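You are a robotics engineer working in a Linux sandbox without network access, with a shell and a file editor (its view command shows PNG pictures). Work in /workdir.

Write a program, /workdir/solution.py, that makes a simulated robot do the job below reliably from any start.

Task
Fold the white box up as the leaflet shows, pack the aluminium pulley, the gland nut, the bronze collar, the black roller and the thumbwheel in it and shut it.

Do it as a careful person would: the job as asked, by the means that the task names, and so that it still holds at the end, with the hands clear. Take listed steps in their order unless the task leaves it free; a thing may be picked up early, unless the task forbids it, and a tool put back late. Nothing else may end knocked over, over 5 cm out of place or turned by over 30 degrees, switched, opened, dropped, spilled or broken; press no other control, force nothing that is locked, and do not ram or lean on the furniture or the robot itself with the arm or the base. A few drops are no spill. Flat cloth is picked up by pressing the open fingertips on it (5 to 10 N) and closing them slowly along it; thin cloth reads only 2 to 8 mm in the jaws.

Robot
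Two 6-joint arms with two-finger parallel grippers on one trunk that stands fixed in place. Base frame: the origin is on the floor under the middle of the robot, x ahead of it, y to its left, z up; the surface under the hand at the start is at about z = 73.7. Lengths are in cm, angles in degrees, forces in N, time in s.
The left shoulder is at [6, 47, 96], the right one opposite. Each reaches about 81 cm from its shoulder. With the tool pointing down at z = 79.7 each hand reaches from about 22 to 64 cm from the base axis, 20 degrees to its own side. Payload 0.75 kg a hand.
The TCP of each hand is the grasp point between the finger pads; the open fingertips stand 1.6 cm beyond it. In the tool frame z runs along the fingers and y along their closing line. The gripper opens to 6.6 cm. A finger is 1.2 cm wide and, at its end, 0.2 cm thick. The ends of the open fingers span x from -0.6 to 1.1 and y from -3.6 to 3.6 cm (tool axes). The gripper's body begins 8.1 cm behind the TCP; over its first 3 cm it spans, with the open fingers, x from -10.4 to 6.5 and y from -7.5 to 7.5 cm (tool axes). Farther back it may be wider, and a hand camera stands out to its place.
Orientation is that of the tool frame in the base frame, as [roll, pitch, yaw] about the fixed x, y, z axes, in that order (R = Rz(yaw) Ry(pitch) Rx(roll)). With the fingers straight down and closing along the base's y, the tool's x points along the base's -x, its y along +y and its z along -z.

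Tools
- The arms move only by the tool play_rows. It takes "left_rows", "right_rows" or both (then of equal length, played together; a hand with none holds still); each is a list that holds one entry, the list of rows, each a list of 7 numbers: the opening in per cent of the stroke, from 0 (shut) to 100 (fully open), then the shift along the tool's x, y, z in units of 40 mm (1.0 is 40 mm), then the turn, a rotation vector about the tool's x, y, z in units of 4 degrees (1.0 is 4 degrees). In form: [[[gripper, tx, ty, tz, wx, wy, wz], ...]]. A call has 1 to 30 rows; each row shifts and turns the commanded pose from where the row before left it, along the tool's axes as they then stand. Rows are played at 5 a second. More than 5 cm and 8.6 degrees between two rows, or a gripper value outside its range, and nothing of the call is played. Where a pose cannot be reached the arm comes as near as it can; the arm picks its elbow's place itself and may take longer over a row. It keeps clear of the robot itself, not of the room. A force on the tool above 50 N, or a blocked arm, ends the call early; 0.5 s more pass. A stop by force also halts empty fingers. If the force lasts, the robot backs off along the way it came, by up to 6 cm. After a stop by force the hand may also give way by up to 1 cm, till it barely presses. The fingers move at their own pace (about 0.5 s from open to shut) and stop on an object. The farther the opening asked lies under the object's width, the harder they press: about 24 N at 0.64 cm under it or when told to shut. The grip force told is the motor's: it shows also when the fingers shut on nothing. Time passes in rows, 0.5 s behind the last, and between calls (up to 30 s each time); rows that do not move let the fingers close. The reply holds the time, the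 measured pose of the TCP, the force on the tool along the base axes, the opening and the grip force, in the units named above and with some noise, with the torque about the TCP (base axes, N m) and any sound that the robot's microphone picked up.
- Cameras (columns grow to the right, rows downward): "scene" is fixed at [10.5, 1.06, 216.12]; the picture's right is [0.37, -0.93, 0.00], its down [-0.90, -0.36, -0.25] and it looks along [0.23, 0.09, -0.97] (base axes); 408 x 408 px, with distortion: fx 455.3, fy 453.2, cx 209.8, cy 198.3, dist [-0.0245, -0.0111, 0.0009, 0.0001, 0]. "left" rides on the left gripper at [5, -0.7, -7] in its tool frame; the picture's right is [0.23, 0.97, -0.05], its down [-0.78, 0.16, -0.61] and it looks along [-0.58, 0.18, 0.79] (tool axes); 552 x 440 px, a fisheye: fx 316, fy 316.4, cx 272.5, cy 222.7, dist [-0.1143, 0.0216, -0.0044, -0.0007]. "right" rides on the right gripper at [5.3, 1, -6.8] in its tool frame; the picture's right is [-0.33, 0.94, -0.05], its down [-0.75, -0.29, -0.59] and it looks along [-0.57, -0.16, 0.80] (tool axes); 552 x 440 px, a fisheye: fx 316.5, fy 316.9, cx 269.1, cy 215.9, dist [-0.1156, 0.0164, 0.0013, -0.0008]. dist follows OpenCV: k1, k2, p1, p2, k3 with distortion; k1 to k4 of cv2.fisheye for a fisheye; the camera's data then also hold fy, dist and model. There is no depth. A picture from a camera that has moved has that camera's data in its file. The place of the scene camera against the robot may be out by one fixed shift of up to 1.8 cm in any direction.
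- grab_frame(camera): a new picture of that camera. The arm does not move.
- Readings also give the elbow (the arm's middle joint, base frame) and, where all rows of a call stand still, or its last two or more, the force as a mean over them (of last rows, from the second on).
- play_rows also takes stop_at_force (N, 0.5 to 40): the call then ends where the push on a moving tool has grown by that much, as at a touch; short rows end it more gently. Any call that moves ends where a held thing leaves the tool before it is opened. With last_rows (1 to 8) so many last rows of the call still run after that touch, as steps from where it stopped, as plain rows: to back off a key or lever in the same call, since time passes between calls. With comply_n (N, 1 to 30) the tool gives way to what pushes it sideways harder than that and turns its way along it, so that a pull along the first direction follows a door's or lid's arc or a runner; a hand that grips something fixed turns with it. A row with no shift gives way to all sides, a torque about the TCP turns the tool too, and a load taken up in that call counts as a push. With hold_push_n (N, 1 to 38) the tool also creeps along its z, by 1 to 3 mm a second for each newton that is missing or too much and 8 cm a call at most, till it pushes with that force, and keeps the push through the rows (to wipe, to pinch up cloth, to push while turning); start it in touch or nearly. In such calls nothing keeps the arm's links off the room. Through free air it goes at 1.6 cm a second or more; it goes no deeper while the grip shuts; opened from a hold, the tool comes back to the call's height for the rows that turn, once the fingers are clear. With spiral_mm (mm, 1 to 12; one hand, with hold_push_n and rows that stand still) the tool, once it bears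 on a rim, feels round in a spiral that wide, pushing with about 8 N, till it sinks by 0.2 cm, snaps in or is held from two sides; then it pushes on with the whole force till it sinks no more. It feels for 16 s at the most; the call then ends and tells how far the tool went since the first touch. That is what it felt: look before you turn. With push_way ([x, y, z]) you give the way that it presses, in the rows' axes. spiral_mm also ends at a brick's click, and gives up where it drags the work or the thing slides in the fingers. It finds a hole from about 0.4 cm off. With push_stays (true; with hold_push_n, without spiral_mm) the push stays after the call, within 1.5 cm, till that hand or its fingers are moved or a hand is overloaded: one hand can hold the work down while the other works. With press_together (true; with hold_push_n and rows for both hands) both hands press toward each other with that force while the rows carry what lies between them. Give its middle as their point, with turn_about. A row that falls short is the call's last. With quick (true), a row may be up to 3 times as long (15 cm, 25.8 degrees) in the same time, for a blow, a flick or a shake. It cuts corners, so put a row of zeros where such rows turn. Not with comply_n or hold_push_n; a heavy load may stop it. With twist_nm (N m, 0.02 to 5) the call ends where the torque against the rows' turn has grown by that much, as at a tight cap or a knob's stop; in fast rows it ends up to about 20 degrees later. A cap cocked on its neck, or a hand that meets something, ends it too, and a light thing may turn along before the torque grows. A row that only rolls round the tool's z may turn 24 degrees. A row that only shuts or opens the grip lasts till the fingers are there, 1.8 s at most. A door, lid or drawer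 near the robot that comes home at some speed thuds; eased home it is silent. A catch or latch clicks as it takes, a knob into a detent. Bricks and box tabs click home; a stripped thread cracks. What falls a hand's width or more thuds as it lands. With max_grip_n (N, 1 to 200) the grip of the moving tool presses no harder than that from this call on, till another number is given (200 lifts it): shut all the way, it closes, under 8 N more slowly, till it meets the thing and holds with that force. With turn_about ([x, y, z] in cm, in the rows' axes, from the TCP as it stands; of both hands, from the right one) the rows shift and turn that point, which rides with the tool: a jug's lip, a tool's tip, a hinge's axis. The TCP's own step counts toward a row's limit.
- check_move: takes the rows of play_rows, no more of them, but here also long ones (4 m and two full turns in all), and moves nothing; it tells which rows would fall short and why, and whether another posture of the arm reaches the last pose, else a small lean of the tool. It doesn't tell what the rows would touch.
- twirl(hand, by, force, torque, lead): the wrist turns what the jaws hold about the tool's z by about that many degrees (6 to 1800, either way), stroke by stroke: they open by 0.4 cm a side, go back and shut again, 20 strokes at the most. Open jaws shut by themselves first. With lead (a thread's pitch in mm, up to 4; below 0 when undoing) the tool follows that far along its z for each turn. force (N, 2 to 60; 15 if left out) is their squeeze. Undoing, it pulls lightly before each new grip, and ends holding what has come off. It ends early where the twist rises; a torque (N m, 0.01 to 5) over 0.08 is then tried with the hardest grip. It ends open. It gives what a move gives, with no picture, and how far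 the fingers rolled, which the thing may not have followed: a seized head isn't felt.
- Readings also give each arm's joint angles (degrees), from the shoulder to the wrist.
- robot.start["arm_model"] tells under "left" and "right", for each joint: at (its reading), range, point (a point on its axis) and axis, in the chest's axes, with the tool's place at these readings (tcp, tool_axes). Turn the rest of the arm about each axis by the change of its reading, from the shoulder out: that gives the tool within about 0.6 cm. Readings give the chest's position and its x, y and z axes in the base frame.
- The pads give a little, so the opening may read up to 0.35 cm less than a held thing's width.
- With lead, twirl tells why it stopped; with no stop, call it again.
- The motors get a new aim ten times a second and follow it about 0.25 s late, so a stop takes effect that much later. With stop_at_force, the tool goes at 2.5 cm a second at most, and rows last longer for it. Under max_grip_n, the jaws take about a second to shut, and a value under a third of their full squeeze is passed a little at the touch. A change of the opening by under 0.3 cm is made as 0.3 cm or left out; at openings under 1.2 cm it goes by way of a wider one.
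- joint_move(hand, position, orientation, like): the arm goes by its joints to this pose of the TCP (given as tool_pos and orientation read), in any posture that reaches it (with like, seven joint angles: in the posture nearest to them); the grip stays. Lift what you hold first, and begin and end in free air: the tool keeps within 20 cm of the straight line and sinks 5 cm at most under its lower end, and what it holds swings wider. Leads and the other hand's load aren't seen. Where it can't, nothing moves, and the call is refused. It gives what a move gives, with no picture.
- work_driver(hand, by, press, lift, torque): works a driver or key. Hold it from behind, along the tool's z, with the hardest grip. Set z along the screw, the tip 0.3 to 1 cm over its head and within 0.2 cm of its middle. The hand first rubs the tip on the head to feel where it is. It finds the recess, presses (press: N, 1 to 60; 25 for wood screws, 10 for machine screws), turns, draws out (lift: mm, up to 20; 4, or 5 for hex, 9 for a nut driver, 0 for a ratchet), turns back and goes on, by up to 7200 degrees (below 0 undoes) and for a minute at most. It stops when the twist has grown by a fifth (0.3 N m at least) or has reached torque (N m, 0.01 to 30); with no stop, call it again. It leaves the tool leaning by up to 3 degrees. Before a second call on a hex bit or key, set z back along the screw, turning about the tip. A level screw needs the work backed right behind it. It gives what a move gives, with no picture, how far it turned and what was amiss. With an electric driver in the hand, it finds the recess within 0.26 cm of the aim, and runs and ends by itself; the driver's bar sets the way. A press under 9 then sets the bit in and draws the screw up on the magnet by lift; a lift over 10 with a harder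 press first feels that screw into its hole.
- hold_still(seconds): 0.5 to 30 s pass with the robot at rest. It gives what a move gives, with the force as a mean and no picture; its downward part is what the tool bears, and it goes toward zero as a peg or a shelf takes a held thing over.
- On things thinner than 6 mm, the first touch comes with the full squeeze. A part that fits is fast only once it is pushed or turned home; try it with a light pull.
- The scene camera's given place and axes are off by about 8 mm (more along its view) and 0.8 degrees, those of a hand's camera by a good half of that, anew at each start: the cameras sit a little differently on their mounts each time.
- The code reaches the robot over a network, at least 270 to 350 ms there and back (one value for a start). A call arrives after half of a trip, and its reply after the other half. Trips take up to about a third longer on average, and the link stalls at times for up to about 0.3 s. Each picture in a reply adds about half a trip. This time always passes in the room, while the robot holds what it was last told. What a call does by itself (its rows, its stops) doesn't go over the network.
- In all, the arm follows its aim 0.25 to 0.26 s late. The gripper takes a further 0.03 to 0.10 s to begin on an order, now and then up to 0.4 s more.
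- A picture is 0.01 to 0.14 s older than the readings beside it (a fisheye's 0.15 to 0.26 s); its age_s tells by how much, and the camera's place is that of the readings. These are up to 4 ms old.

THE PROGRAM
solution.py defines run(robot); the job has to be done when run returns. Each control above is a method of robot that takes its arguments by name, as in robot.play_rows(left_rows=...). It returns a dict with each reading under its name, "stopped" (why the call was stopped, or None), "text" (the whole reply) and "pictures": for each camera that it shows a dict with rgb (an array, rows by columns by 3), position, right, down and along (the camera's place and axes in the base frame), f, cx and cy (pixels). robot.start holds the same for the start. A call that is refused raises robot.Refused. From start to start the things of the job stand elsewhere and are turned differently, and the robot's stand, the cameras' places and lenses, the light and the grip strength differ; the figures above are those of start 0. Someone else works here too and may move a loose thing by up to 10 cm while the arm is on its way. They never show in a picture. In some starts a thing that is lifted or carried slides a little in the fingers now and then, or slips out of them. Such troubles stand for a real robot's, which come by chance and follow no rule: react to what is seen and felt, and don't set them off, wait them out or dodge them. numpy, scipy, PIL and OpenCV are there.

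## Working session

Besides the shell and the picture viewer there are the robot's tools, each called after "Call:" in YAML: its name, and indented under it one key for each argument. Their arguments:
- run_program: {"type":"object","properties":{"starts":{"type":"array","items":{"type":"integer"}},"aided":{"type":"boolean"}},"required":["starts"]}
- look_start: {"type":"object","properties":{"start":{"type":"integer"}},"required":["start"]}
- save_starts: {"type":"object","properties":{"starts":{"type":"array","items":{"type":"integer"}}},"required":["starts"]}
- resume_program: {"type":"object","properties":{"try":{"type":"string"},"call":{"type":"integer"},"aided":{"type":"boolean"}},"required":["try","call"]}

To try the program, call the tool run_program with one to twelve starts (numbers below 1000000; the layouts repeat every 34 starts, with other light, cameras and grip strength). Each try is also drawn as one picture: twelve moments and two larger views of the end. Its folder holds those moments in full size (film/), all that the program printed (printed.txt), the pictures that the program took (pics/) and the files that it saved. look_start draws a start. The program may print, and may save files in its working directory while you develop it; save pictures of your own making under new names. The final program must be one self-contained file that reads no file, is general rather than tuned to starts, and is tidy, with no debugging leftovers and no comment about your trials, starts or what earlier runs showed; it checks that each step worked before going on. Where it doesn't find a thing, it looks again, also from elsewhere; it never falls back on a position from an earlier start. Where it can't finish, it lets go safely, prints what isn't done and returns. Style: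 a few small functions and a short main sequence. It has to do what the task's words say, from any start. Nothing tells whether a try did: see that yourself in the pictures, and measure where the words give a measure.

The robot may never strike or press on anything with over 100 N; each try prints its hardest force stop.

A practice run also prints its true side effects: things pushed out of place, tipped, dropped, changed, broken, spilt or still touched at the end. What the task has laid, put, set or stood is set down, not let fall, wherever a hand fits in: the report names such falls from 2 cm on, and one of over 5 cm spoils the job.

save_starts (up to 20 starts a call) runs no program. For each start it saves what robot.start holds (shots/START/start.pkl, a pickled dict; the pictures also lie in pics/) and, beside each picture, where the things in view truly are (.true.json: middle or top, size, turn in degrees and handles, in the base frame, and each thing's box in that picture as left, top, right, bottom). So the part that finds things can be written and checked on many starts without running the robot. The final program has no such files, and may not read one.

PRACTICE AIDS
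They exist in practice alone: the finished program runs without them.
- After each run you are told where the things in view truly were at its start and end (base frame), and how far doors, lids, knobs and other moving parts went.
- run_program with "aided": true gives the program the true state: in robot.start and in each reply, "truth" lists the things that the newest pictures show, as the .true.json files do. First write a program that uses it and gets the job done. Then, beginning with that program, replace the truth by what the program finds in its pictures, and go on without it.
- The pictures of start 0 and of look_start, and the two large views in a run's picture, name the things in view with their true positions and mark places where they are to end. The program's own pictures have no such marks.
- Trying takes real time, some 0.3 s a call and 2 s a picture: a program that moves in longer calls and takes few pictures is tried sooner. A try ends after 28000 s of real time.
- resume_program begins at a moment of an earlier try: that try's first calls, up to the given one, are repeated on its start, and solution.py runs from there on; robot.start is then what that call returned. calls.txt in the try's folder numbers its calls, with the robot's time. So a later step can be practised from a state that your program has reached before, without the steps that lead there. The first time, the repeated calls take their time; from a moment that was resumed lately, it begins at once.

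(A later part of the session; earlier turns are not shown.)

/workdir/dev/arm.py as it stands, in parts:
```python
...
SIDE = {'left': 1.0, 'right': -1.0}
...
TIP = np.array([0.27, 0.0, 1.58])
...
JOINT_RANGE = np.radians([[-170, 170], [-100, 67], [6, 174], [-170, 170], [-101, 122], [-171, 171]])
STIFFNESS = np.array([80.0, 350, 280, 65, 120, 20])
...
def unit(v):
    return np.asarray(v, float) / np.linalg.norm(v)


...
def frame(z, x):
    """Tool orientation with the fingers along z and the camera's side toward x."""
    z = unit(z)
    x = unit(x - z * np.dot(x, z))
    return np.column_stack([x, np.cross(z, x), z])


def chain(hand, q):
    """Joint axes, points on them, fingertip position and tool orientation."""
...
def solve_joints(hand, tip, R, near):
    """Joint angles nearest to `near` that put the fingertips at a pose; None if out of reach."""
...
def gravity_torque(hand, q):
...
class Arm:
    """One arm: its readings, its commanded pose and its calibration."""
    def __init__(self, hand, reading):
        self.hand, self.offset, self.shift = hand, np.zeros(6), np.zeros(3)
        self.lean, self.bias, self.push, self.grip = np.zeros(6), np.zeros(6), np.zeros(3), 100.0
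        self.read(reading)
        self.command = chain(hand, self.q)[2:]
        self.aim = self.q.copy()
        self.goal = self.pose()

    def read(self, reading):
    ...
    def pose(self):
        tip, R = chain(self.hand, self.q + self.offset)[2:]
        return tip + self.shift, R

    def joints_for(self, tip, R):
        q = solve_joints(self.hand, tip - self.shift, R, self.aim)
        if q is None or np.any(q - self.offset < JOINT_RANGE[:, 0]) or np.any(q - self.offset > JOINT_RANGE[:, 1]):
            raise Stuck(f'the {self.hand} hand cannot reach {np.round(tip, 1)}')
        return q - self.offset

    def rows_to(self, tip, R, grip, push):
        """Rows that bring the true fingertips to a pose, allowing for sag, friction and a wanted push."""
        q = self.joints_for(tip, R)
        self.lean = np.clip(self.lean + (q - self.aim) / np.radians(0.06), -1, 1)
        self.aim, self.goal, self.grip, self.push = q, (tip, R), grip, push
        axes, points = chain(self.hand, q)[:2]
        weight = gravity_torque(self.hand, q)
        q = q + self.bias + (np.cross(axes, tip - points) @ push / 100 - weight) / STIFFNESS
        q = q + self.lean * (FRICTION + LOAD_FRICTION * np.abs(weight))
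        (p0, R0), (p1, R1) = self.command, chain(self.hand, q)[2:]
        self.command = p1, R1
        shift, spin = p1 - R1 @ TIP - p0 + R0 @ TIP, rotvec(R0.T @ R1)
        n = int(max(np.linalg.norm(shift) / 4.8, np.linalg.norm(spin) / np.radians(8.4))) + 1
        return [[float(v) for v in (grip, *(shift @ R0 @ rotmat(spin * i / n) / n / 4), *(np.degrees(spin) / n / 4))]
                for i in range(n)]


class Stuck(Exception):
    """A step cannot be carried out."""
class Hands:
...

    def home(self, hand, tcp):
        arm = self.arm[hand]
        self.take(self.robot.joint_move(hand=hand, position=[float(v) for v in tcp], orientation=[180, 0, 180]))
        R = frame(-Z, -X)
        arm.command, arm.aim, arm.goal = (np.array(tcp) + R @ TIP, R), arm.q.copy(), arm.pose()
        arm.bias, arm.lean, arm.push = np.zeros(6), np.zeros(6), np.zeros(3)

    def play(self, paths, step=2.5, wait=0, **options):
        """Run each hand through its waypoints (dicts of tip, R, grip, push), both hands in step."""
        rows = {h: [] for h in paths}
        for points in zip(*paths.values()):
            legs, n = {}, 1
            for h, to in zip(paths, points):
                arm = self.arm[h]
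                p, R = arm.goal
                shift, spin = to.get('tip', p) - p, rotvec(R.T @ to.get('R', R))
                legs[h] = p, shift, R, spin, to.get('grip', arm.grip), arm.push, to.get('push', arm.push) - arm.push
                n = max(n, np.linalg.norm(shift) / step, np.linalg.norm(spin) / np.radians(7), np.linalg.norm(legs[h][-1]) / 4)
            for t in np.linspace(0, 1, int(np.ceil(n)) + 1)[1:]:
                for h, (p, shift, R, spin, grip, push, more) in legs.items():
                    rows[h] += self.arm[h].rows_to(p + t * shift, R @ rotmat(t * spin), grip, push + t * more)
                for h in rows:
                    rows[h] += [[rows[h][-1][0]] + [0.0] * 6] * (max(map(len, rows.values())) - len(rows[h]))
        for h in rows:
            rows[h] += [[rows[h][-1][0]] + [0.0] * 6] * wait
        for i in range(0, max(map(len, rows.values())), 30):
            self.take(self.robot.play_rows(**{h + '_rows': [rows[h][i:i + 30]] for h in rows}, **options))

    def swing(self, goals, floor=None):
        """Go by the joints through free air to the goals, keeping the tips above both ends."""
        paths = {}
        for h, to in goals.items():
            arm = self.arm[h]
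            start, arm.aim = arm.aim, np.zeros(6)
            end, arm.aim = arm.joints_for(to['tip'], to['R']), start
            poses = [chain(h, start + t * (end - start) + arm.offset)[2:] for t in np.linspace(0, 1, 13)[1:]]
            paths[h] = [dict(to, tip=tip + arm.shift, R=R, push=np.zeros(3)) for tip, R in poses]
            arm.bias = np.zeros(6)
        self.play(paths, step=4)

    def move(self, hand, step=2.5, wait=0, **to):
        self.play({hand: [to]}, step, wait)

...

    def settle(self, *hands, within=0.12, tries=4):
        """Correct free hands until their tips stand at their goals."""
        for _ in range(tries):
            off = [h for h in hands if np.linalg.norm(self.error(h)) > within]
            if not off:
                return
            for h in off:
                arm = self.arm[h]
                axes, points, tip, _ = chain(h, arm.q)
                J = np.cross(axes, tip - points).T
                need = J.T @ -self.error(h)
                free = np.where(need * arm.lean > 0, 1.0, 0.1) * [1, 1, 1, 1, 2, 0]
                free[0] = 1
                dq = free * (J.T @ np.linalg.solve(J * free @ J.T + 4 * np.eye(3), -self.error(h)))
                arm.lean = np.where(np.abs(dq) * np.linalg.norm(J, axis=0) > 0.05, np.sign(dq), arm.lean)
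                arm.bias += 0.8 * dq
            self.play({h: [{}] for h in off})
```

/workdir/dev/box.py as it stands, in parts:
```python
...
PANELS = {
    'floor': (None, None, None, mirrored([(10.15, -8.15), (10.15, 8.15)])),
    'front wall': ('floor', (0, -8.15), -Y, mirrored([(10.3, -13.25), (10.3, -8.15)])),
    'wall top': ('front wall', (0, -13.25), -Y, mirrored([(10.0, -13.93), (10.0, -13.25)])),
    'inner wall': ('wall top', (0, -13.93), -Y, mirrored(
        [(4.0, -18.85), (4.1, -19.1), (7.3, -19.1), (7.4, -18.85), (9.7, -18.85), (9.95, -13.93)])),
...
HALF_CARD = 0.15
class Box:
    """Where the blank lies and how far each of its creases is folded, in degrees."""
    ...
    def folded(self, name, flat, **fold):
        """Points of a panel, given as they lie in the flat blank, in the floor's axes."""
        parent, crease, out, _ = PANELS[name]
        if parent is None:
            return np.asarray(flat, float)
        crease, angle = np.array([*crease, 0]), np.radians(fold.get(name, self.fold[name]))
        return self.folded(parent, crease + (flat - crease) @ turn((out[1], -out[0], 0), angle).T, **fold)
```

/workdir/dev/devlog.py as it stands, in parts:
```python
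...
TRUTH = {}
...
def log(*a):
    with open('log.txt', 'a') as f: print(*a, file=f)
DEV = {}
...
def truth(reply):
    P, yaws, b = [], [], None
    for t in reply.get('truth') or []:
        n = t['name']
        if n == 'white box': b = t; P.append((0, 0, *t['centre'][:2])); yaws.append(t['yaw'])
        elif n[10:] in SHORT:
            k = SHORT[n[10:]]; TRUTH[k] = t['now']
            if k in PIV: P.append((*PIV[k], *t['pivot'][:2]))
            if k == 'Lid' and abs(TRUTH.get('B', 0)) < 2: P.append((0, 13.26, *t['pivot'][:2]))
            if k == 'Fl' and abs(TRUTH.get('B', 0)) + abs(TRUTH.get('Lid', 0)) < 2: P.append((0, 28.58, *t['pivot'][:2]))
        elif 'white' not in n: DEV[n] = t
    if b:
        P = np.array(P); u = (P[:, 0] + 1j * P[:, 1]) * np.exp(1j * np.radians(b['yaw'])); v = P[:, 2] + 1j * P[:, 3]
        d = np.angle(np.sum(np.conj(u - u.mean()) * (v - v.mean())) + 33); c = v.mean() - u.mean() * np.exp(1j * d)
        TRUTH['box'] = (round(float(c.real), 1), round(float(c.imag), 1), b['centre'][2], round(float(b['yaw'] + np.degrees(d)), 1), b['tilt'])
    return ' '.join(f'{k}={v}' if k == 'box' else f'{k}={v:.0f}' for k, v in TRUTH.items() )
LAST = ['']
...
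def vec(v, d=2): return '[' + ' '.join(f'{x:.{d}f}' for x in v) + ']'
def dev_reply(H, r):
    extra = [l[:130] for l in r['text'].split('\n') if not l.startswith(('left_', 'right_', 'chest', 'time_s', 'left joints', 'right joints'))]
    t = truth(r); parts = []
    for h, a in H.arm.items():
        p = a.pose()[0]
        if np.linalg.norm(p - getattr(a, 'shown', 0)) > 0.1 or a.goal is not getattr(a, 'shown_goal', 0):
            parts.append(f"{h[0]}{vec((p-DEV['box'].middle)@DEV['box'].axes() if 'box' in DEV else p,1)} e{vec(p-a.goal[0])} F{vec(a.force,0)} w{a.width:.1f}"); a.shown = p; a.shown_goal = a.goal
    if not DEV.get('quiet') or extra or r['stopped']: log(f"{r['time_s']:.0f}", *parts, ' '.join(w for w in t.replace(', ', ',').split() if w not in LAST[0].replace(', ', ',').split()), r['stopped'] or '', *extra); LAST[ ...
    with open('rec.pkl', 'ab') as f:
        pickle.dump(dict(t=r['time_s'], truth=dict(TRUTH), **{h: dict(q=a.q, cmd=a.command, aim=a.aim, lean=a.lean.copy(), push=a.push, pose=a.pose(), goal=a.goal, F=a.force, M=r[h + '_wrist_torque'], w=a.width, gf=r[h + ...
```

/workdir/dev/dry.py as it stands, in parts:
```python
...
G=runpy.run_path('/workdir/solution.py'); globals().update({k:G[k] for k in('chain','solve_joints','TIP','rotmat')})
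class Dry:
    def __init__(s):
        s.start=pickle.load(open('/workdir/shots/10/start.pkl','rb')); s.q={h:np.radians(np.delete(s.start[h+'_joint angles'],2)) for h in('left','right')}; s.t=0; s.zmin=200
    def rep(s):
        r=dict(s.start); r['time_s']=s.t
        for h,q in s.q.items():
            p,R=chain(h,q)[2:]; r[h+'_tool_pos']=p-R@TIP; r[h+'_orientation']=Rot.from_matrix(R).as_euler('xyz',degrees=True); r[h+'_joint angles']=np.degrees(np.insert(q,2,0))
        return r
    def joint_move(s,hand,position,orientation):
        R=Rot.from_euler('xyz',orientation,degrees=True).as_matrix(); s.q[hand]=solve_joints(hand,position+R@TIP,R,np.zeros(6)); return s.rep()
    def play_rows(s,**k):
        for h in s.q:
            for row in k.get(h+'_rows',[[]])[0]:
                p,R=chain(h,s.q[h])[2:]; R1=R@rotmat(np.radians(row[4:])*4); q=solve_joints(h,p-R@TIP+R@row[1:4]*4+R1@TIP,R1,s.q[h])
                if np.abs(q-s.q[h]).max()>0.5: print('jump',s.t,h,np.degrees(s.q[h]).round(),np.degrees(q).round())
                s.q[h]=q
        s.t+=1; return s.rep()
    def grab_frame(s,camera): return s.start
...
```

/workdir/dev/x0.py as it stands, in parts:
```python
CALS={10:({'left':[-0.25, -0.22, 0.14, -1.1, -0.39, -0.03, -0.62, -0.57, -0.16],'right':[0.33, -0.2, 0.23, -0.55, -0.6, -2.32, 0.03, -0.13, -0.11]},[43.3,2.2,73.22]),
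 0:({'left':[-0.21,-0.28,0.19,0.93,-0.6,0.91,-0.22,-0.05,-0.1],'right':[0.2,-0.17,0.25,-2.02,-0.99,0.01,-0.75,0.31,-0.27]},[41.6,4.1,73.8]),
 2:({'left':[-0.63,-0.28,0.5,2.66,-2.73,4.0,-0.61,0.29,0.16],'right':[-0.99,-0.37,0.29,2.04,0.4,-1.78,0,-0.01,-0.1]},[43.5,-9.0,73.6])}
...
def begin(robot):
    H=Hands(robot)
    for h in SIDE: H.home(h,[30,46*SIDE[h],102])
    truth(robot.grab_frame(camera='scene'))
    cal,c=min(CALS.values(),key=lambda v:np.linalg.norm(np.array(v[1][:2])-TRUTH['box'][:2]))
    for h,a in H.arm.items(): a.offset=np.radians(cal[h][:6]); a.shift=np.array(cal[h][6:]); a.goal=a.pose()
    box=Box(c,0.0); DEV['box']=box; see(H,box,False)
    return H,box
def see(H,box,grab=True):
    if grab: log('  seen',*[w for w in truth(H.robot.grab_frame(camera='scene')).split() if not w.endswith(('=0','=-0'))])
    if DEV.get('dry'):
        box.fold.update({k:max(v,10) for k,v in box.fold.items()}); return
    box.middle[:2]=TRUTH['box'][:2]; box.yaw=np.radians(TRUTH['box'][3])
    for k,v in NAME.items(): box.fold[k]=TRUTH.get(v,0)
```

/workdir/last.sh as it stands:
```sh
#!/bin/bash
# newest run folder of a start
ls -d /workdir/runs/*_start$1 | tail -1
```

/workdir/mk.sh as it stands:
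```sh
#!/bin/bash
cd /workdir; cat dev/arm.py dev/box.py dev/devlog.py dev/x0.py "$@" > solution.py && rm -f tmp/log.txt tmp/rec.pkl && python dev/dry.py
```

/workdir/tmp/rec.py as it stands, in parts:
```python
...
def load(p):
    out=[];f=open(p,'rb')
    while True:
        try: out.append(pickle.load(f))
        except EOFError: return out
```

Call:
run_program:
  starts: [10]
  aided: true

```text
start 10: the program ran to its end; ended at 115 s after 60 calls; force stops 0; side effects: none; picture: runs/017_start10/film.png
truly, at the start (base frame, cm): white box middle [43.3, 2.2, 73.2], turned 0.0 degrees; aluminium pulley middle [31.8, 33.6, 74.0], turned -11.0 degrees; white box inside top [43.3, 2.4, 73.4], turned 0.0 degrees; gland nut middle [35.7, -20.8, 74.0], turned 179.0 degrees; bronze collar middle [32.6, 43.3, 74.1], turned -45.0 degrees; black roller middle [51.7, -25.6, 74.0], turned 5.0 degrees; thumbwheel middle [51.8, -33.1, 73.9], turned -58.0 degrees; white box left front ear middle [30.5, -8.5, 73.2], turned to -0.0 degrees (shut 90.0, open 0.0); white box wall top middle [43.2, -11.4, 73.2], turned to -0.0 degrees (shut 90.0, open 0.0); white box inner wall middle [43.2, -14.2, 73.2], turned to -0.0 degrees (shut 90.0, open 0.0); white box front wall middle [43.2, -8.5, 73.2], turned to -0.0 degrees (shut 90.0, open 0.0); white box left side middle [30.6, 2.3, 73.2], turned to 0.0 degrees (shut 90.0, open 0.0); white box left back ear middle [30.7, 13.0, 73.2], turned to 0.0 degrees (shut 90.0, open 0.0); white box left lid wing middle [31.8, 23.5, 73.2], turned to 0.0 degrees (shut 90.0, open 0.0); white box back wall middle [43.4, 12.9, 73.2], turned to -0.0 degrees (shut 90.0, open 0.0); white box lid middle [43.4, 23.1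, 73.2], turned to 0.0 degrees (shut 90.0, open 0.0)
truly, at the end (base frame, cm): white box middle [43.6, 0.7, 73.2], turned -4.0 degrees; aluminium pulley middle [31.1, 34.0, 74.0], turned -10.0 degrees; white box inside top [43.6, 0.9, 73.4], turned -4.0 degrees; gland nut middle [35.7, -20.8, 74.0], turned 179.0 degrees; bronze collar middle [32.6, 43.3, 74.1], turned -45.0 degrees; black roller middle [51.7, -25.6, 74.0], turned 5.0 degrees; thumbwheel middle [51.8, -33.1, 73.9], turned -58.0 degrees; white box lid flap middle [45.5, 31.3, 73.2], turned to 0.0 degrees (shut 90.0, open 0.0); white box left lid wing middle [33.3, 22.7, 73.2], turned to 0.0 degrees (shut 90.0, open 0.0); white box lid middle [44.9, 21.6, 73.2], turned to 0.0 degrees (shut 90.0, open 0.0); white box left back ear middle [32.4, 12.1, 75.1], turned to 0.0 degrees (shut 90.0, open 0.0); white box inner wall middle [42.5, -15.7, 73.2], turned to -0.0 degrees (shut 90.0, open 0.0)
truly, parts that move: white box left front ear turns from 90 (shut) to 0 (open) degrees: -0 at the start, -0 to -0 on the way, -0 at the end; white box wall top turns from 90 (shut) to 0 (open) degrees: -0 at the start, -0 to -0 on the way, -0 at the end; white box inner wall turns from 90 (shut) to 0 (open) degrees: -0 at the start, -0 to -0 on the way, -0 at the end; white box front wall turns from 90 (shut) to 0 (open) degrees: -0 at the start, -0 to 0.1 on the way, 0 at the end; white box left side turns from 90 (shut) to 0 (open) degrees: 0 at the start, 0 to 90.5 on the way, 47 at the end; white box left back ear turns from 90 (shut) to 0 (open) degrees: 0 at the start, 0 to 0 on the way, 0 at the end; white box left lid wing turns from 90 (shut) to 0 (open) degrees: 0 at the start, 0 to 0 on the way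, 0 at the end; white box back wall turns from 90 (shut) to 0 (open) degrees: -0 at the start, -0 to -0 on the way, -0 at the end
```

```bash
cd /workdir && tail -n +3 $(./last.sh 10)/log.txt | cut -c1-220
```

```text
9 l[0.0 6.5 8.4] e[-0.00 -0.12 0.10] F[-7 5 4] w3.3 r[-13.1 -48.4 26.7] e[-0.04 -0.00 -0.03] F[8 1 4] w6.6 B=-0 Rbe=0 Rs=0 
11 l[0.0 6.5 0.6] e[-0.03 -0.11 0.11] F[-7 5 10] w3.3 F=0 box=(43.5,2.1,73.2,-0.3,0) Lid=-0 B=0 
13 l[0.5 6.8 0.5] e[0.45 0.22 0.09] F[7 -4 -1] w3.3 F=-0 box=(37.4,1.9,73.2,-9.8,0) 
15 l[-0.0 6.3 8.5] e[-0.05 -0.27 0.02] F[-1 -1 -6] w3.3 box=(37.1,1.8,73.2,-10.2,0) Lid=0 B=-0 
  seen box=(37.1, 1.8, 73.2, -10.2, 0)
19 l[-5.0 -3.5 8.4] e[-0.01 -0.07 0.11] F[-6 8 2] w3.3 Lfe=0 T=0 I=0 Rfe=0 
21 l[-4.9 -3.4 0.5] e[0.08 -0.04 0.03] F[-2 4 22] w3.3 F=0 box=(37.2,1.6,73.2,-10.2,0) B=0 
27 r[13.0 -3.4 9.0] e[0.01 0.13 0.07] F[-14 -10 2] w6.6  
lift far side 15 12 30
31 l[-4.8 -3.4 0.5] e[0.12 -0.08 0.04] F[-14 4 22] w3.3 r[12.2 -3.5 0.9] e[0.15 0.05 0.08] F[26 5 -5] w6.6  
33 l[-4.3 -3.2 0.5] e[0.72 0.11 0.03] F[-3 2 22] w3.3 r[8.2 -2.6 3.9] e[-2.19 1.41 -0.59] F[14 12 -6] w6.6 box=(37.7,1.8,73.2,-9.6,0) Rs=6 
35 l[-4.3 -3.2 0.5] e[0.72 0.09 0.03] F[4 -0 22] w3.3 r[12.8 -3.6 3.1] e[0.03 -0.03 0.13] F[-14 -8 4] w6.6  
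  seen box=(37.7, 1.8, 73.2, -9.6, 0) Rs=6
lift far side 19 12 30
39 l[-4.7 -3.2 0.5] e[0.93 0.10 0.09] F[-17 5 24] w3.5 r[11.8 -3.3 0.9] e[-0.29 0.30 0.11] F[25 2 -3] w6.6 box=(37.5,1.9,73.2,-9.3,0) Rs=7 
42 l[-4.6 -3.1 0.5] e[0.99 0.15 0.06] F[-1 2 20] w3.4 r[10.0 -3.4 4.0] e[-0.54 0.29 -0.41] F[19 9 -6] w6.6 box=(37.2,2.0,73.2,-9.6,0) Rs=46 
44 l[-4.8 -3.1 0.5] e[0.84 0.17 0.02] F[-2 4 22] w3.3 r[12.8 -3.5 3.1] e[0.05 0.05 0.08] F[-16 -10 4] w6.6 box=(37.1,2.0,73.2,-9.9,0) Rs=20 
  seen box=(37.1, 2.0, 73.2, -9.9, 0) Rs=20
46 r[11.6 -3.3 1.4] e[0.01 0.24 0.02] F[15 10 -6] w6.6  
fold far side 45
48 l[-4.3 -3.4 0.5] e[0.69 0.03 0.04] F[3 0 22] w3.3 r[10.9 -3.9 3.7] e[0.86 -0.52 -0.20] F[17 10 -7] w6.6 box=(37.0,1.8,73.2,-10.2,0) Rs=39 
fold far side 90
49 l[-4.6 -3.6 0.5] e[0.34 -0.14 0.04] F[1 -1 21] w3.3 r[8.8 -4.3 5.3] e[1.72 -1.06 0.24] F[16 8 -5] w6.6 box=(36.7,1.5,73.2,-11.0,0) Rs=64 
fold far side 130
51 r[6.5 -4.0 4.8] e[2.01 -0.80 0.74] F[14 6 -2] w6.6 box=(36.6,1.5,73.2,-11.0,0) Rs=94 
fold far side 150
52 r[5.5 -3.8 3.8] e[1.97 -0.62 0.85] F[6 0 8] w6.6 Rs=114 
fold far side 160
53 r[4.9 -3.7 3.2] e[1.76 -0.47 0.83] F[5 0 7] w6.6 Rs=130 
56 r[8.4 -3.6 4.9] e[0.05 -0.06 0.11] F[-13 -10 3] w6.6 I=-0 Rfe=-0 box=(36.6,1.5,73.2,-11.2,0) Rbe=-0 Rs=68 
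57 r[8.6 -3.5 8.9] e[0.20 0.01 0.15] F[1 2 -6] w6.6  
  seen box=(36.6, 1.5, 73.2, -11.2, 0) Rs=68
60 r[2.8 -47.9 26.7] e[-14.75 -43.10 17.93] F[8 1 2] w6.6  
63 l[-4.4 -3.2 8.4] e[0.01 -0.11 -0.04] F[1 2 -6] w3.3 r[2.7 -48.0 26.7] e[-0.03 -0.01 -0.01] F[7 -0 2] w6.6 box=(36.6,1.5,73.2,-11.1,0) B=-0 
66 l[-0.0 6.6 8.4] e[-0.05 0.01 0.05] F[8 -8 -5] w3.3  
68 l[0.1 6.6 0.5] e[0.08 -0.03 0.09] F[-6 4 11] w3.3 box=(36.8,1.3,73.2,-11.0,0) Lid=-0 B=0 
70 l[-0.3 6.2 0.5] e[-0.35 -0.39 0.09] F[-7 4 11] w3.3 box=(42.0,1.0,73.2,-5.8,0) Rs=67 
72 l[-0.0 6.5 8.5] e[-0.04 -0.08 0.04] F[-2 -0 -6] w3.3 box=(42.3,1.1,73.2,-5.6,0) B=-0 
  seen box=(42.3, 1.1, 73.2, -5.6, 0) Rs=67
76 l[5.0 -3.4 8.4] e[-0.03 0.01 0.12] F[-12 12 2] w3.3  
79 l[5.2 -3.3 0.5] e[0.13 0.04 0.06] F[3 -2 22] w3.3 box=(42.4,1.0,73.2,-5.3,0) B=0 
84 r[-13.0 -3.5 8.9] e[-0.01 0.08 -0.00] F[-4 -9 3] w6.6 Lfe=-0 box=(42.4,0.9,73.2,-5.3,0) 
lift near side 15 12 30
88 l[4.1 -4.2 0.5] e[-1.06 -0.74 0.03] F[2 6 26] w3.3 r[-12.9 -3.7 0.5] e[-0.78 -0.06 -0.33] F[-21 -8 7] w6.6 Lfe=0 Ls=-0 box=(41.3,0.2,73.2,-6.7,0) 
91 l[4.3 -4.2 0.5] e[-0.85 -0.77 0.07] F[1 1 23] w3.2 r[-10.9 -4.0 3.6] e[-0.39 -0.40 -0.82] F[-7 -1 -7] w6.6 T=-0 Ls=38 box=(42.2,0.1,73.2,-6.2,0) 
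93 l[4.3 -4.2 0.5] e[-0.79 -0.76 0.06] F[-2 -1 22] w3.2 r[-12.8 -3.5 3.1] e[-0.04 0.10 0.04] F[3 1 3] w6.6 Ls=14 box=(42.3,0.1,73.2,-6.2,0) 
  seen Ls=14 box=(42.3, 0.1, 73.2, -6.2, 0) Rs=67
95 r[-11.7 -3.5 1.3] e[-0.06 0.08 -0.05] F[-5 -7 3] w6.6 Lfe=-0 
fold near side 45
96 r[-11.1 -3.5 3.3] e[-1.10 0.22 -0.59] F[-5 1 -8] w6.6 Ls=34 
fold near side 90
98 l[5.2 -2.3 0.5] e[0.26 -0.02 0.07] F[1 1 22] w3.2 r[-8.8 -3.1 4.7] e[-1.78 0.72 -0.32] F[-13 -8 3] w6.6 Ls=54 box=(43.4,0.7,73.2,-4.6,0) 
fold near side 130
100 r[-6.2 -2.8 4.0] e[-1.76 0.97 -0.09] F[-13 -7 5] w6.6 Ls=84 box=(43.4,0.7,73.2,-4.7,0) 
fold near side 150
101 l[5.5 -2.1 0.5] e[0.56 0.20 0.09] F[1 1 22] w3.2 r[-5.5 -2.5 3.0] e[-1.99 1.27 0.04] F[-12 -4 5] w6.6 Ls=90 box=(43.7,0.9,73.2,-4.2,0) B=-0 
fold near side 160
102 l[5.6 -2.0 0.5] e[0.67 0.28 0.06] F[0 1 20] w3.2 r[-5.5 -2.4 2.4] e[-2.21 1.42 0.04] F[-14 -5 9] w6.6 Ls=89 box=(43.9,0.9,73.2,-3.9,0) B=0 
105 r[-8.4 -3.5 4.8] e[-0.03 0.09 0.00] F[7 8 -7] w6.6 Ls=52 box=(43.9,0.9,73.2,-3.4,0) 
106 r[-8.4 -3.5 8.7] e[0.01 0.10 -0.04] F[1 -2 -6] w6.6 Ls=47 
  seen Ls=47 box=(43.9, 0.9, 73.2, -3.4, 0) Rs=67
109 r[-11.1 -47.7 26.7] e[-3.62 -43.55 17.91] F[8 0 3] w6.6 box=(43.9,0.9,73.2,-3.3,0) 
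112 l[3.4 -3.5 8.6] e[0.06 -0.03 0.10] F[1 0 -5] w3.3 r[-11.2 -47.7 26.7] e[-0.04 -0.00 -0.01] F[8 0 4] w6.6 box=(43.6,0.7,73.2,-3.8,0) B=-0 
114 l[-17.3 43.9 26.7] e[-17.74 48.52 18.24] F[6 -1 2] w3.3 box=(43.6,0.7,73.2,-3.6,0) Lid=0 
  seen Ls=47 box=(43.6, 0.7, 73.2, -3.6, 0) Rs=67
```

```bash
cd /workdir
python - <<'EOF'
s=open('dev/arm.py').read()
a=s.index('    def joints_for'); b=s.index('    def rows_to')
s=s[:a]+'''    def joints_for(self, tip, R, near):
        q = solve_joints(self.hand, tip - self.shift, R, near)
        if q is None or np.any(q - self.offset < JOINT_RANGE[:, 0]) or np.any(q - self.offset > JOINT_RANGE[:, 1]):
            raise Stuck(f'the {self.hand} hand cannot reach {np.round(tip, 1)}')
        return q - self.offset

    def posture(self, path):
        """Joint angles along a path in the better of the wrist's two postures; None if neither follows it."""
        found = []
        for roll in (-np.pi / 2, np.pi / 2):
            track = [np.full(6, roll)]
            try:
                for to in path:
                    track.append(self.joints_for(to['tip'], to['R'], track[-1]))
            except Stuck:
                continue
            track = np.array(track[1:])
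            if np.all(np.abs(np.diff(track, axis=0)) < 1.5):
                found.append(track)
        return min(found, key=lambda track: np.abs(track[:, [3, 5]]).max(), default=None)

    def give(self, way):
        """How far the tips yield along a direction, in cm for each newton."""
        axes, points, tip, _ = chain(self.hand, self.q)
        return np.sum((np.cross(axes, tip - points) @ way) ** 2 / STIFFNESS) / 100

'''+s[b:]
s=s.replace("        q = self.joints_for(tip, R)\n","        q = self.joints_for(tip, R, self.aim)\n")
a=s.index('    def home'); b=s.index('    def play')
s=s[:a]+'''    def go(self, hand, path):
        """Swing by the joints through free air to the start of a path."""
        arm = self.arm[hand]
        track = arm.posture(path)
        if track is None:
            raise Stuck(f'the {hand} hand cannot follow its path from {np.round(path[0]["tip"], 1)}')
        q = track[0] - gravity_torque(hand, track[0]) / STIFFNESS
        tip, R = chain(hand, q)[2:]
        reply = self.robot.joint_move(hand=hand, position=(tip - R @ TIP).tolist(),
                                      orientation=Rot.from_matrix(R).as_euler('xyz', degrees=True).tolist(),
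                                      like=np.insert(np.degrees(q), 2, 0).tolist())
        arm.lean = np.sign(track[0] - arm.aim)
        arm.command, arm.aim, arm.goal, arm.push = (tip, R), track[0], (path[0]['tip'], path[0]['R']), 0 * Z
        self.take(reply)

    def park(self, hand):
        self.go(hand, [dict(tip=np.array([30, 46 * SIDE[hand], 100.0]), R=frame(-Z, -X))])

'''+s[b:]
a=s.index('    def swing'); b=s.index('    def move')
s=s[:a]+s[b:s.index('\n    def settle')]
s=s.replace("self.lean, self.bias, self.push, self.grip = np.zeros(6), np.zeros(6), np.zeros(3), 100.0","self.lean, self.push, self.grip = np.zeros(6), np.zeros(3), 100.0").replace("q + self.bias + (","q + (")
open('dev/arm.py','w').write(s)
s=open('dev/x0.py').read()
s=s.replace("H.home(h,[30,46*SIDE[h],102])","H.park(h)").replace("cal,c=min(CALS.values(),key=lambda v:np.linalg.norm(np.array(v[1][:2])-TRUTH['box'][:2]))","cal,c=CALS[10]")
s=s.replace("box.fold.update({k:max(v,10) for k,v in box.fold.items()}); return","return")
open('dev/x0.py','w').write(s)
s=open('dev/dry.py').read()
s=s.replace("def joint_move(s,hand,position,orientation):","def joint_move(s,hand,position,orientation,like):").replace("R,np.zeros(6)); return s.rep()","R,np.radians(np.delete(like,2))); return s.rep()")
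s=s.replace("            p,R=chain(h,q)[2:]; r[h","            if 'H' in G['DEV'] and s.rows: q=G['DEV']['H'].arm[h].aim\n            p,R=chain(h,q)[2:]; r[h").replace("s.zmin=200","s.rows=0").replace("        s.t+=1; return s.rep()","        s.t+=1; s.rows=1; r=s.rep(); s.rows=0; return r")
open('dev/dry.py','w').write(s)
s=open('dev/devlog.py').read()
s=s.replace("def dev_reply(H, r):\n","def dev_reply(H, r):\n    DEV['H'] = H\n")
s=s.replace("> 0.1 or a.goal is not getattr(a, 'shown_goal', 0):","> 0.15:").replace("f'{k}={v:.0f}'","f'{k}={round(v)}'")
open('dev/devlog.py','w').write(s)
EOF
cat > dev/steps.py <<'EOF'


OTHER = {'left': 'right', 'right': 'left'}
CREASE_MOMENT = 1.5


def sind(a):
    return np.sin(np.radians(a))


def cosd(a):
    return np.cos(np.radians(a))


def at_rest(angle):
    """Where a crease comes to rest after it was folded this far."""
    return max(0.0, 0.585 * (angle - 11.5))


def toward_box(box, hand):
    return -Y if hand == box.lid_hand else Y


def waypoint(box, point, z, x, grip=100, finger=0 * X, push=0 * X):
    """Puts the lowest corner of the fingertips, or of the pad on the side `finger`, at a point of the box."""
    A = box.axes()
    R = frame(A @ z, A @ x)
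    corner = -0.49 * np.clip(R[2, 0] * 5, -1, 1) * R[:, 0] + np.sign(R[:, 1] @ A @ finger) * 0.033 * grip * R[:, 1]
    return dict(tip=box.at(point) - corner, R=R, grip=grip, push=A @ push)


def hold_path(box, hand, spot, force, swivel=0.1):
    way = unit(toward_box(box, hand) + swivel * X)
    return [waypoint(box, [*spot, z], way * sind(38) - Z * cosd(38), -way, grip=50, push=-f * Z)
            for z, f in ((9, 0), (0.7, 0), (HALF_CARD, force))]


def run_path(hands, hand, path, **how):
    hands.go(hand, path)
    hands.play({hand: path}, **how)


def let_go(hands, *which, up=9):
    hands.play({h: [dict(push=0 * Z, tip=hands.arm[h].pose()[0]), dict(tip=hands.arm[h].pose()[0] + up * Z)] for h in which})


def against_holder(hands, box, hand, path):
    """One hand follows a path while the other pushes back; the box goes where the holding hand goes."""
    holder = hands.arm[OTHER[hand]]
    before = holder.pose()[0]
    hands.play({hand: path, holder.hand: [dict(push=holder.push * Z - to['push'] * [0.8, 0.8, 0]) for to in path]})
    box.middle[:2] += (holder.pose()[0] - before)[:2]


def slide_box(hands, box, middle, yaw):
    spots = {box.lid_hand: (0, 20), box.front_hand: (0, 1)}
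    for hand, spot in spots.items():
        run_path(hands, hand, hold_path(box, hand, spot, 8))
    paths = {hand: [] for hand in spots}
    for box.middle[0], box.middle[1], box.yaw in np.linspace([*box.middle[:2], box.yaw], [*middle, yaw], 8):
        for hand, spot in spots.items():
            paths[hand].append(hold_path(box, hand, spot, 8)[-1])
    hands.play(paths, step=1)
    let_go(hands, *spots)


class Arc:
    """The way of one fingertip round a crease."""

    def __init__(self, box, hand, name, along, reach, lean, tilt=0):
        self.box, self.hand, self.name, self.reach, self.lean, self.tilt = box, hand, name, reach, lean, tilt
        _, crease, self.out, outline = PANELS[name]
        self.side = toward_box(box, hand) if self.out[0] else X
        self.hinge = np.array([*crease, 0]) + along * np.abs(self.side)
        self.moment = CREASE_MOMENT * np.ptp(np.array(outline) @ self.side[:2])

    def radial(self, angle):
        return self.out * cosd(angle) + Z * sind(angle)

    def at(self, angle, beyond=0.0, up=0.0, push=0 * Z):
        z = -cosd(self.tilt) * self.radial(90 - self.lean) + sind(self.tilt) * self.side
        point = self.hinge + (self.reach + beyond) * self.radial(angle) + up * Z
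        return waypoint(self.box, point, z, -self.side, finger=self.out, push=push)

    def behind(self, angle, force=0.0):
        """The fingertip on the panel's outer face, pushing it round."""
        return self.at(angle, np.interp(angle, [0, 60], [-0.5, -1.1]), push=force * self.radial(angle + 90))


def lift_edge(hands, arc, force, top):
    """Press a pad against a flat panel's edge and carry the edge up until the crease has taken a set."""
    out, lift = arc.out, 0.8 * arc.moment / arc.reach
    against_holder(hands, arc.box, arc.hand, [
        arc.at(0, 0.9, 3), arc.at(0, 0.9, 0.3), arc.at(0, 0.8, -0.12, -4 * Z),
        arc.at(0, 0.3, -0.12, -4 * Z - 2 * out), arc.at(0, 0, -0.12, -4 * Z - force * out)])
    against_holder(hands, arc.box, arc.hand, [
        arc.at(a, 0, -0.1, lift * min(a / 10, 1) * arc.radial(a + 90) - force * arc.radial(a))
        for a in np.linspace(0, top, 10)] + [arc.at(top, 0.2), arc.at(top, 1.3), arc.at(top / 2, 1.3)])
    arc.box.fold[arc.name] = at_rest(top)


def push_round(hands, box, hand, pose, angles, force):
    """Follow pose(angle, force) through the angles, adding force wherever the fingertip lags."""
    arm, most = hands.arm[hand], 2 * force + 6
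    for i, (a, b) in enumerate(zip(angles + angles[-1:] * 4, angles[1:] + angles[-1:] * 4)):
        against_holder(hands, box, hand, [pose(t, force) for t in np.linspace(a, b, int((b - a) / 8) + 2)[1:]])
        way = pose(b, 1)['push']
        lag = (pose(b, 0)['tip'] - arm.pose()[0]) @ way
        log('   round', b, f'{force:.1f} lag {lag:.2f}')
        if i >= len(angles) - 2 and lag < 0.12:
            break
        force = np.clip(force + 0.9 * lag / arm.give(way), 0, most)
    return force


def fold_over(hands, arc, angle):
    """Get under a raised edge and fold the panel over by an angle."""
    box, low = arc.box, max(arc.box.fold[arc.name] - 75 / arc.reach, 15 / arc.reach)
    hands.play({arc.hand: [arc.at(low, 1.3), arc.behind(low)]})
    force = push_round(hands, box, arc.hand, arc.behind, list(np.linspace(low, angle, 6)), arc.moment / (arc.reach - 1))
    rest = box.fold[arc.name] = at_rest(angle)
    back = rest - 60 / arc.reach
    against_holder(hands, box, arc.hand, [arc.behind(a, force * max(0, a - rest) / (angle - rest))
                                          for a in np.linspace(angle, back, 9)] + [arc.at(back, 1.5), arc.at(back, 1.5, 4)])


def pinch_path(box, name, spot, along, camera, angles, grip, back=0.0):
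    """Fingers that lie along a crease and hold its panel at a spot, at each of the fold angles."""
    path = []
    for angle in angles:
        flat = np.array([*spot, 0]) - back * along + np.array([0 * X, along, camera * PANELS[name][2]])
        p, z, x = box.at(box.folded(name, flat, **{name: angle}))
        path.append(dict(tip=p, R=frame(z - p, x - p), grip=grip, push=0 * Z))
    return path


def pinch_fold(hands, box, hand, name, spot, along, camera, angle):
    """Take a panel by its faces and roll it round its crease."""
    def path(angles, grip, back=0.0):
        return pinch_path(box, name, spot, along, camera, angles, grip, back)
    now, rest = box.fold[name], at_rest(angle)
    take, roll = path([now], 55, 5) + path([now], 55), path(np.linspace(now, angle, 16), 0)
    hands.go(hand, take + roll)
    hands.play({hand: take + roll[:1]}, wait=2)
    hands.play({hand: roll}, wait=1)
    hands.play({hand: path(np.linspace(angle, rest, 8), 0) + path([rest] * 3, 45) + path([rest], 45, 6)})
    box.fold[name] = rest


def roll_pose(box, angle, force, grip=100):
    """The inner finger on the inner wall, which stands at an angle to the table: up to 90 with the front wall."""
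    radial, ahead = -Y * cosd(angle) + Z * sind(angle), Y * sind(angle) + Z * cosd(angle)
    fold = {'front wall': min(angle, 90), 'wall top': np.clip(angle - 90, 0, 90), 'inner wall': max(angle - 180, 0)}
    point = box.folded('inner wall', np.array([0, -17.5, -0.2]), **fold)
    lean = np.interp(angle, [90, 190], [35, 0])
    return waypoint(box, point, Y * sind(lean) - Z * cosd(lean), -X, grip, finger=Y, push=force * ahead)


def roll_inner_wall(hands, box):
    hand, low = box.front_hand, box.fold['front wall'] - 8
    first = roll_pose(box, low, 0)
    away = box.axes() @ -Y
    run_path(hands, hand, [dict(first, tip=first['tip'] + 4 * away + 3 * Z), dict(first, tip=first['tip'] + 4 * away), first])
    push_round(hands, box, hand, lambda a, f: roll_pose(box, a, f), [low, 90], 3)
    force = push_round(hands, box, hand, lambda a, f: roll_pose(box, a, f), [90, 120, 150, 180, 205, 230], 7)
    against_holder(hands, box, hand, [roll_pose(box, a, force * f, g) for a, f, g in
                                      zip(np.linspace(230, 270, 8), np.linspace(1, 0, 8), np.linspace(70, 12, 8))])
    hands.move(hand, grip=0, wait=4)
    hands.move(hand, grip=60, wait=3)
    let_go(hands, hand)
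    box.fold.update({'front wall': 90, 'wall top': 90, 'inner wall': 90})
EOF
cat > dev/e10.py <<'EOF'
def look(H,box,*hs):
    for h in hs: H.park(h)
    see(H,box)
def raise_flat(H,box,arc,spot,angle,forces,top=42):
    log('==',arc.name)
    run_path(H,OTHER[arc.hand],hold_path(box,OTHER[arc.hand],spot,30)); see(H,box)
    H.go(arc.hand,[arc.at(0,1,9),arc.at(0,1)]+[arc.behind(a) for a in np.linspace(0,angle,5)]); truth(H.robot.grab_frame(camera=arc.hand))
    for f in forces:
        lift_edge(H,arc,f,top); see(H,box,False)
        if box.fold[arc.name]>10: break
    fold_over(H,arc,angle); let_go(H,OTHER[arc.hand])
def run(robot):
    H,box=begin(robot); L,F=box.lid_hand,box.front_hand
    slide_box(H,box,(38.5,-3.5),0); see(H,box)
    raise_flat(H,box,Arc(box,F,'far side',-4,5.12,12,32),(-5,-3),158,(18,22,25))
    slide_box(H,box,(42,-3.5),0); see(H,box)
    raise_flat(H,box,Arc(box,F,'near side',-3,5.12,12,32),(5,-1),158,(18,22,25))
    slide_box(H,box,(38,-1),0); see(H,box)
    for end,hand,sy in (('front',F,-1),('back',L,1)):
        H.park(hand)
        run_path(H,OTHER[hand],hold_path(box,OTHER[hand],(0,-3*sy),25))
        for side,s in (('far',1),('near',-1)):
            log('==',side,end); see(H,box)
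            pinch_fold(H,box,hand,f'{side} {end} ear',(13.5*s,11.6*sy),-s*X,-s,155); H.park(hand); see(H,box)
        let_go(H,OTHER[hand])
    raise_flat(H,box,Arc(box,F,'front wall',0,10.7,25),(0,3),80,(10,14,18),35)
    log('== roll'); run_path(H,L,hold_path(box,L,(0,4),30)); see(H,box)
    roll_inner_wall(H,box); let_go(H,L); look(H,box,L,F)
EOF
./mk.sh dev/steps.py dev/e10.py 2>&1 | tail -4; grep == tmp/log.txt | tail -1
```

```text
    ~~~~~~~~^^^^^^^^^^^^^^^^^^^
  File "/workdir/solution.py", line 169, in go
    raise Stuck(f'the {hand} hand cannot follow its path from {np.round(path[0]["tip"], 1)}')
<run_path>.Stuck: the right hand cannot follow its path from [ 48.8 -12.6  81.5]
== far front
```

```bash
cd /workdir && cat > tmp/k.py <<'EOF'
import pickle
for f in('arm','box','steps'): exec(open(f'/workdir/dev/{f}.py').read())
np.set_printoptions(precision=1,suppress=True,linewidth=200)
st=pickle.load(open('/workdir/shots/10/start.pkl','rb')); A={h:Arm(h,st) for h in SIDE}
EOF
python - <<'EOF'
exec(open('/workdir/tmp/k.py').read())
box=Box((38,-2,73.2),0)
for end,hand,sy in (('front','right',-1),('back','left',1)):
  for side,s in (('far',1),('near',-1)):
    for cam in(1,-1):
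        P=pinch_path(box,f'{side} {end} ear',(13.5*s,11.6*sy),-s*X,cam,np.linspace(0,155,5),0)
        print(end,side,cam,[np.degrees(solve_joints(hand,p['tip'],p['R'],np.zeros(6))[[1,5]]).round().tolist() for p in P])
print(st['arm_model']['left'])
EOF
```

```text
Traceback (most recent call last):
  File "<stdin>", line 7, in <module>
TypeError: 'NoneType' object is not subscriptable
```

```bash
cd /workdir && python - <<'EOF'
exec(open('/workdir/tmp/k.py').read())
box=Box((36,-2,73.2),0)
f=lambda q: None if q is None else np.degrees(q[[1,5]]).round().astype(int).tolist()
for end,hand,sy in (('front','right',-1),('back','left',1)):
  for side,s in (('far',1),('near',-1)):
    for cam in(1,-1):
        P=pinch_path(box,f'{side} {end} ear',(13.5*s,11.6*sy),-s*X,cam,np.linspace(0,155,5),0)
        print(end,side,cam,[f(solve_joints(hand,p['tip'],p['R'],np.zeros(6))) for p in P])
print([j['range'] for j in st['arm_model']['left']['joints']] if 'joints' in st['arm_model']['left'] else st['arm_model']['left'].keys())
EOF
```

```text
front far 1 [None, None, None, None, None]
front far -1 [None, None, None, None, None]
front near 1 [[66, 82], [62, 41], [60, -2], [62, -45], [66, -86]]
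front near -1 [[66, -97], [61, -139], [59, 178], [62, 134], [66, 93]]
back far 1 [None, None, None, None, None]
back far -1 [None, None, None, None, None]
back near 1 [[67, 75], [64, 33], [63, -10], [65, -52], [69, -94]]
back near -1 [[67, -104], [63, -146], [62, 170], [64, 127], [69, 85]]
dict_keys(['at', 'range', 'point', 'axis', 'slides', 'tcp', 'tool_axes'])
```

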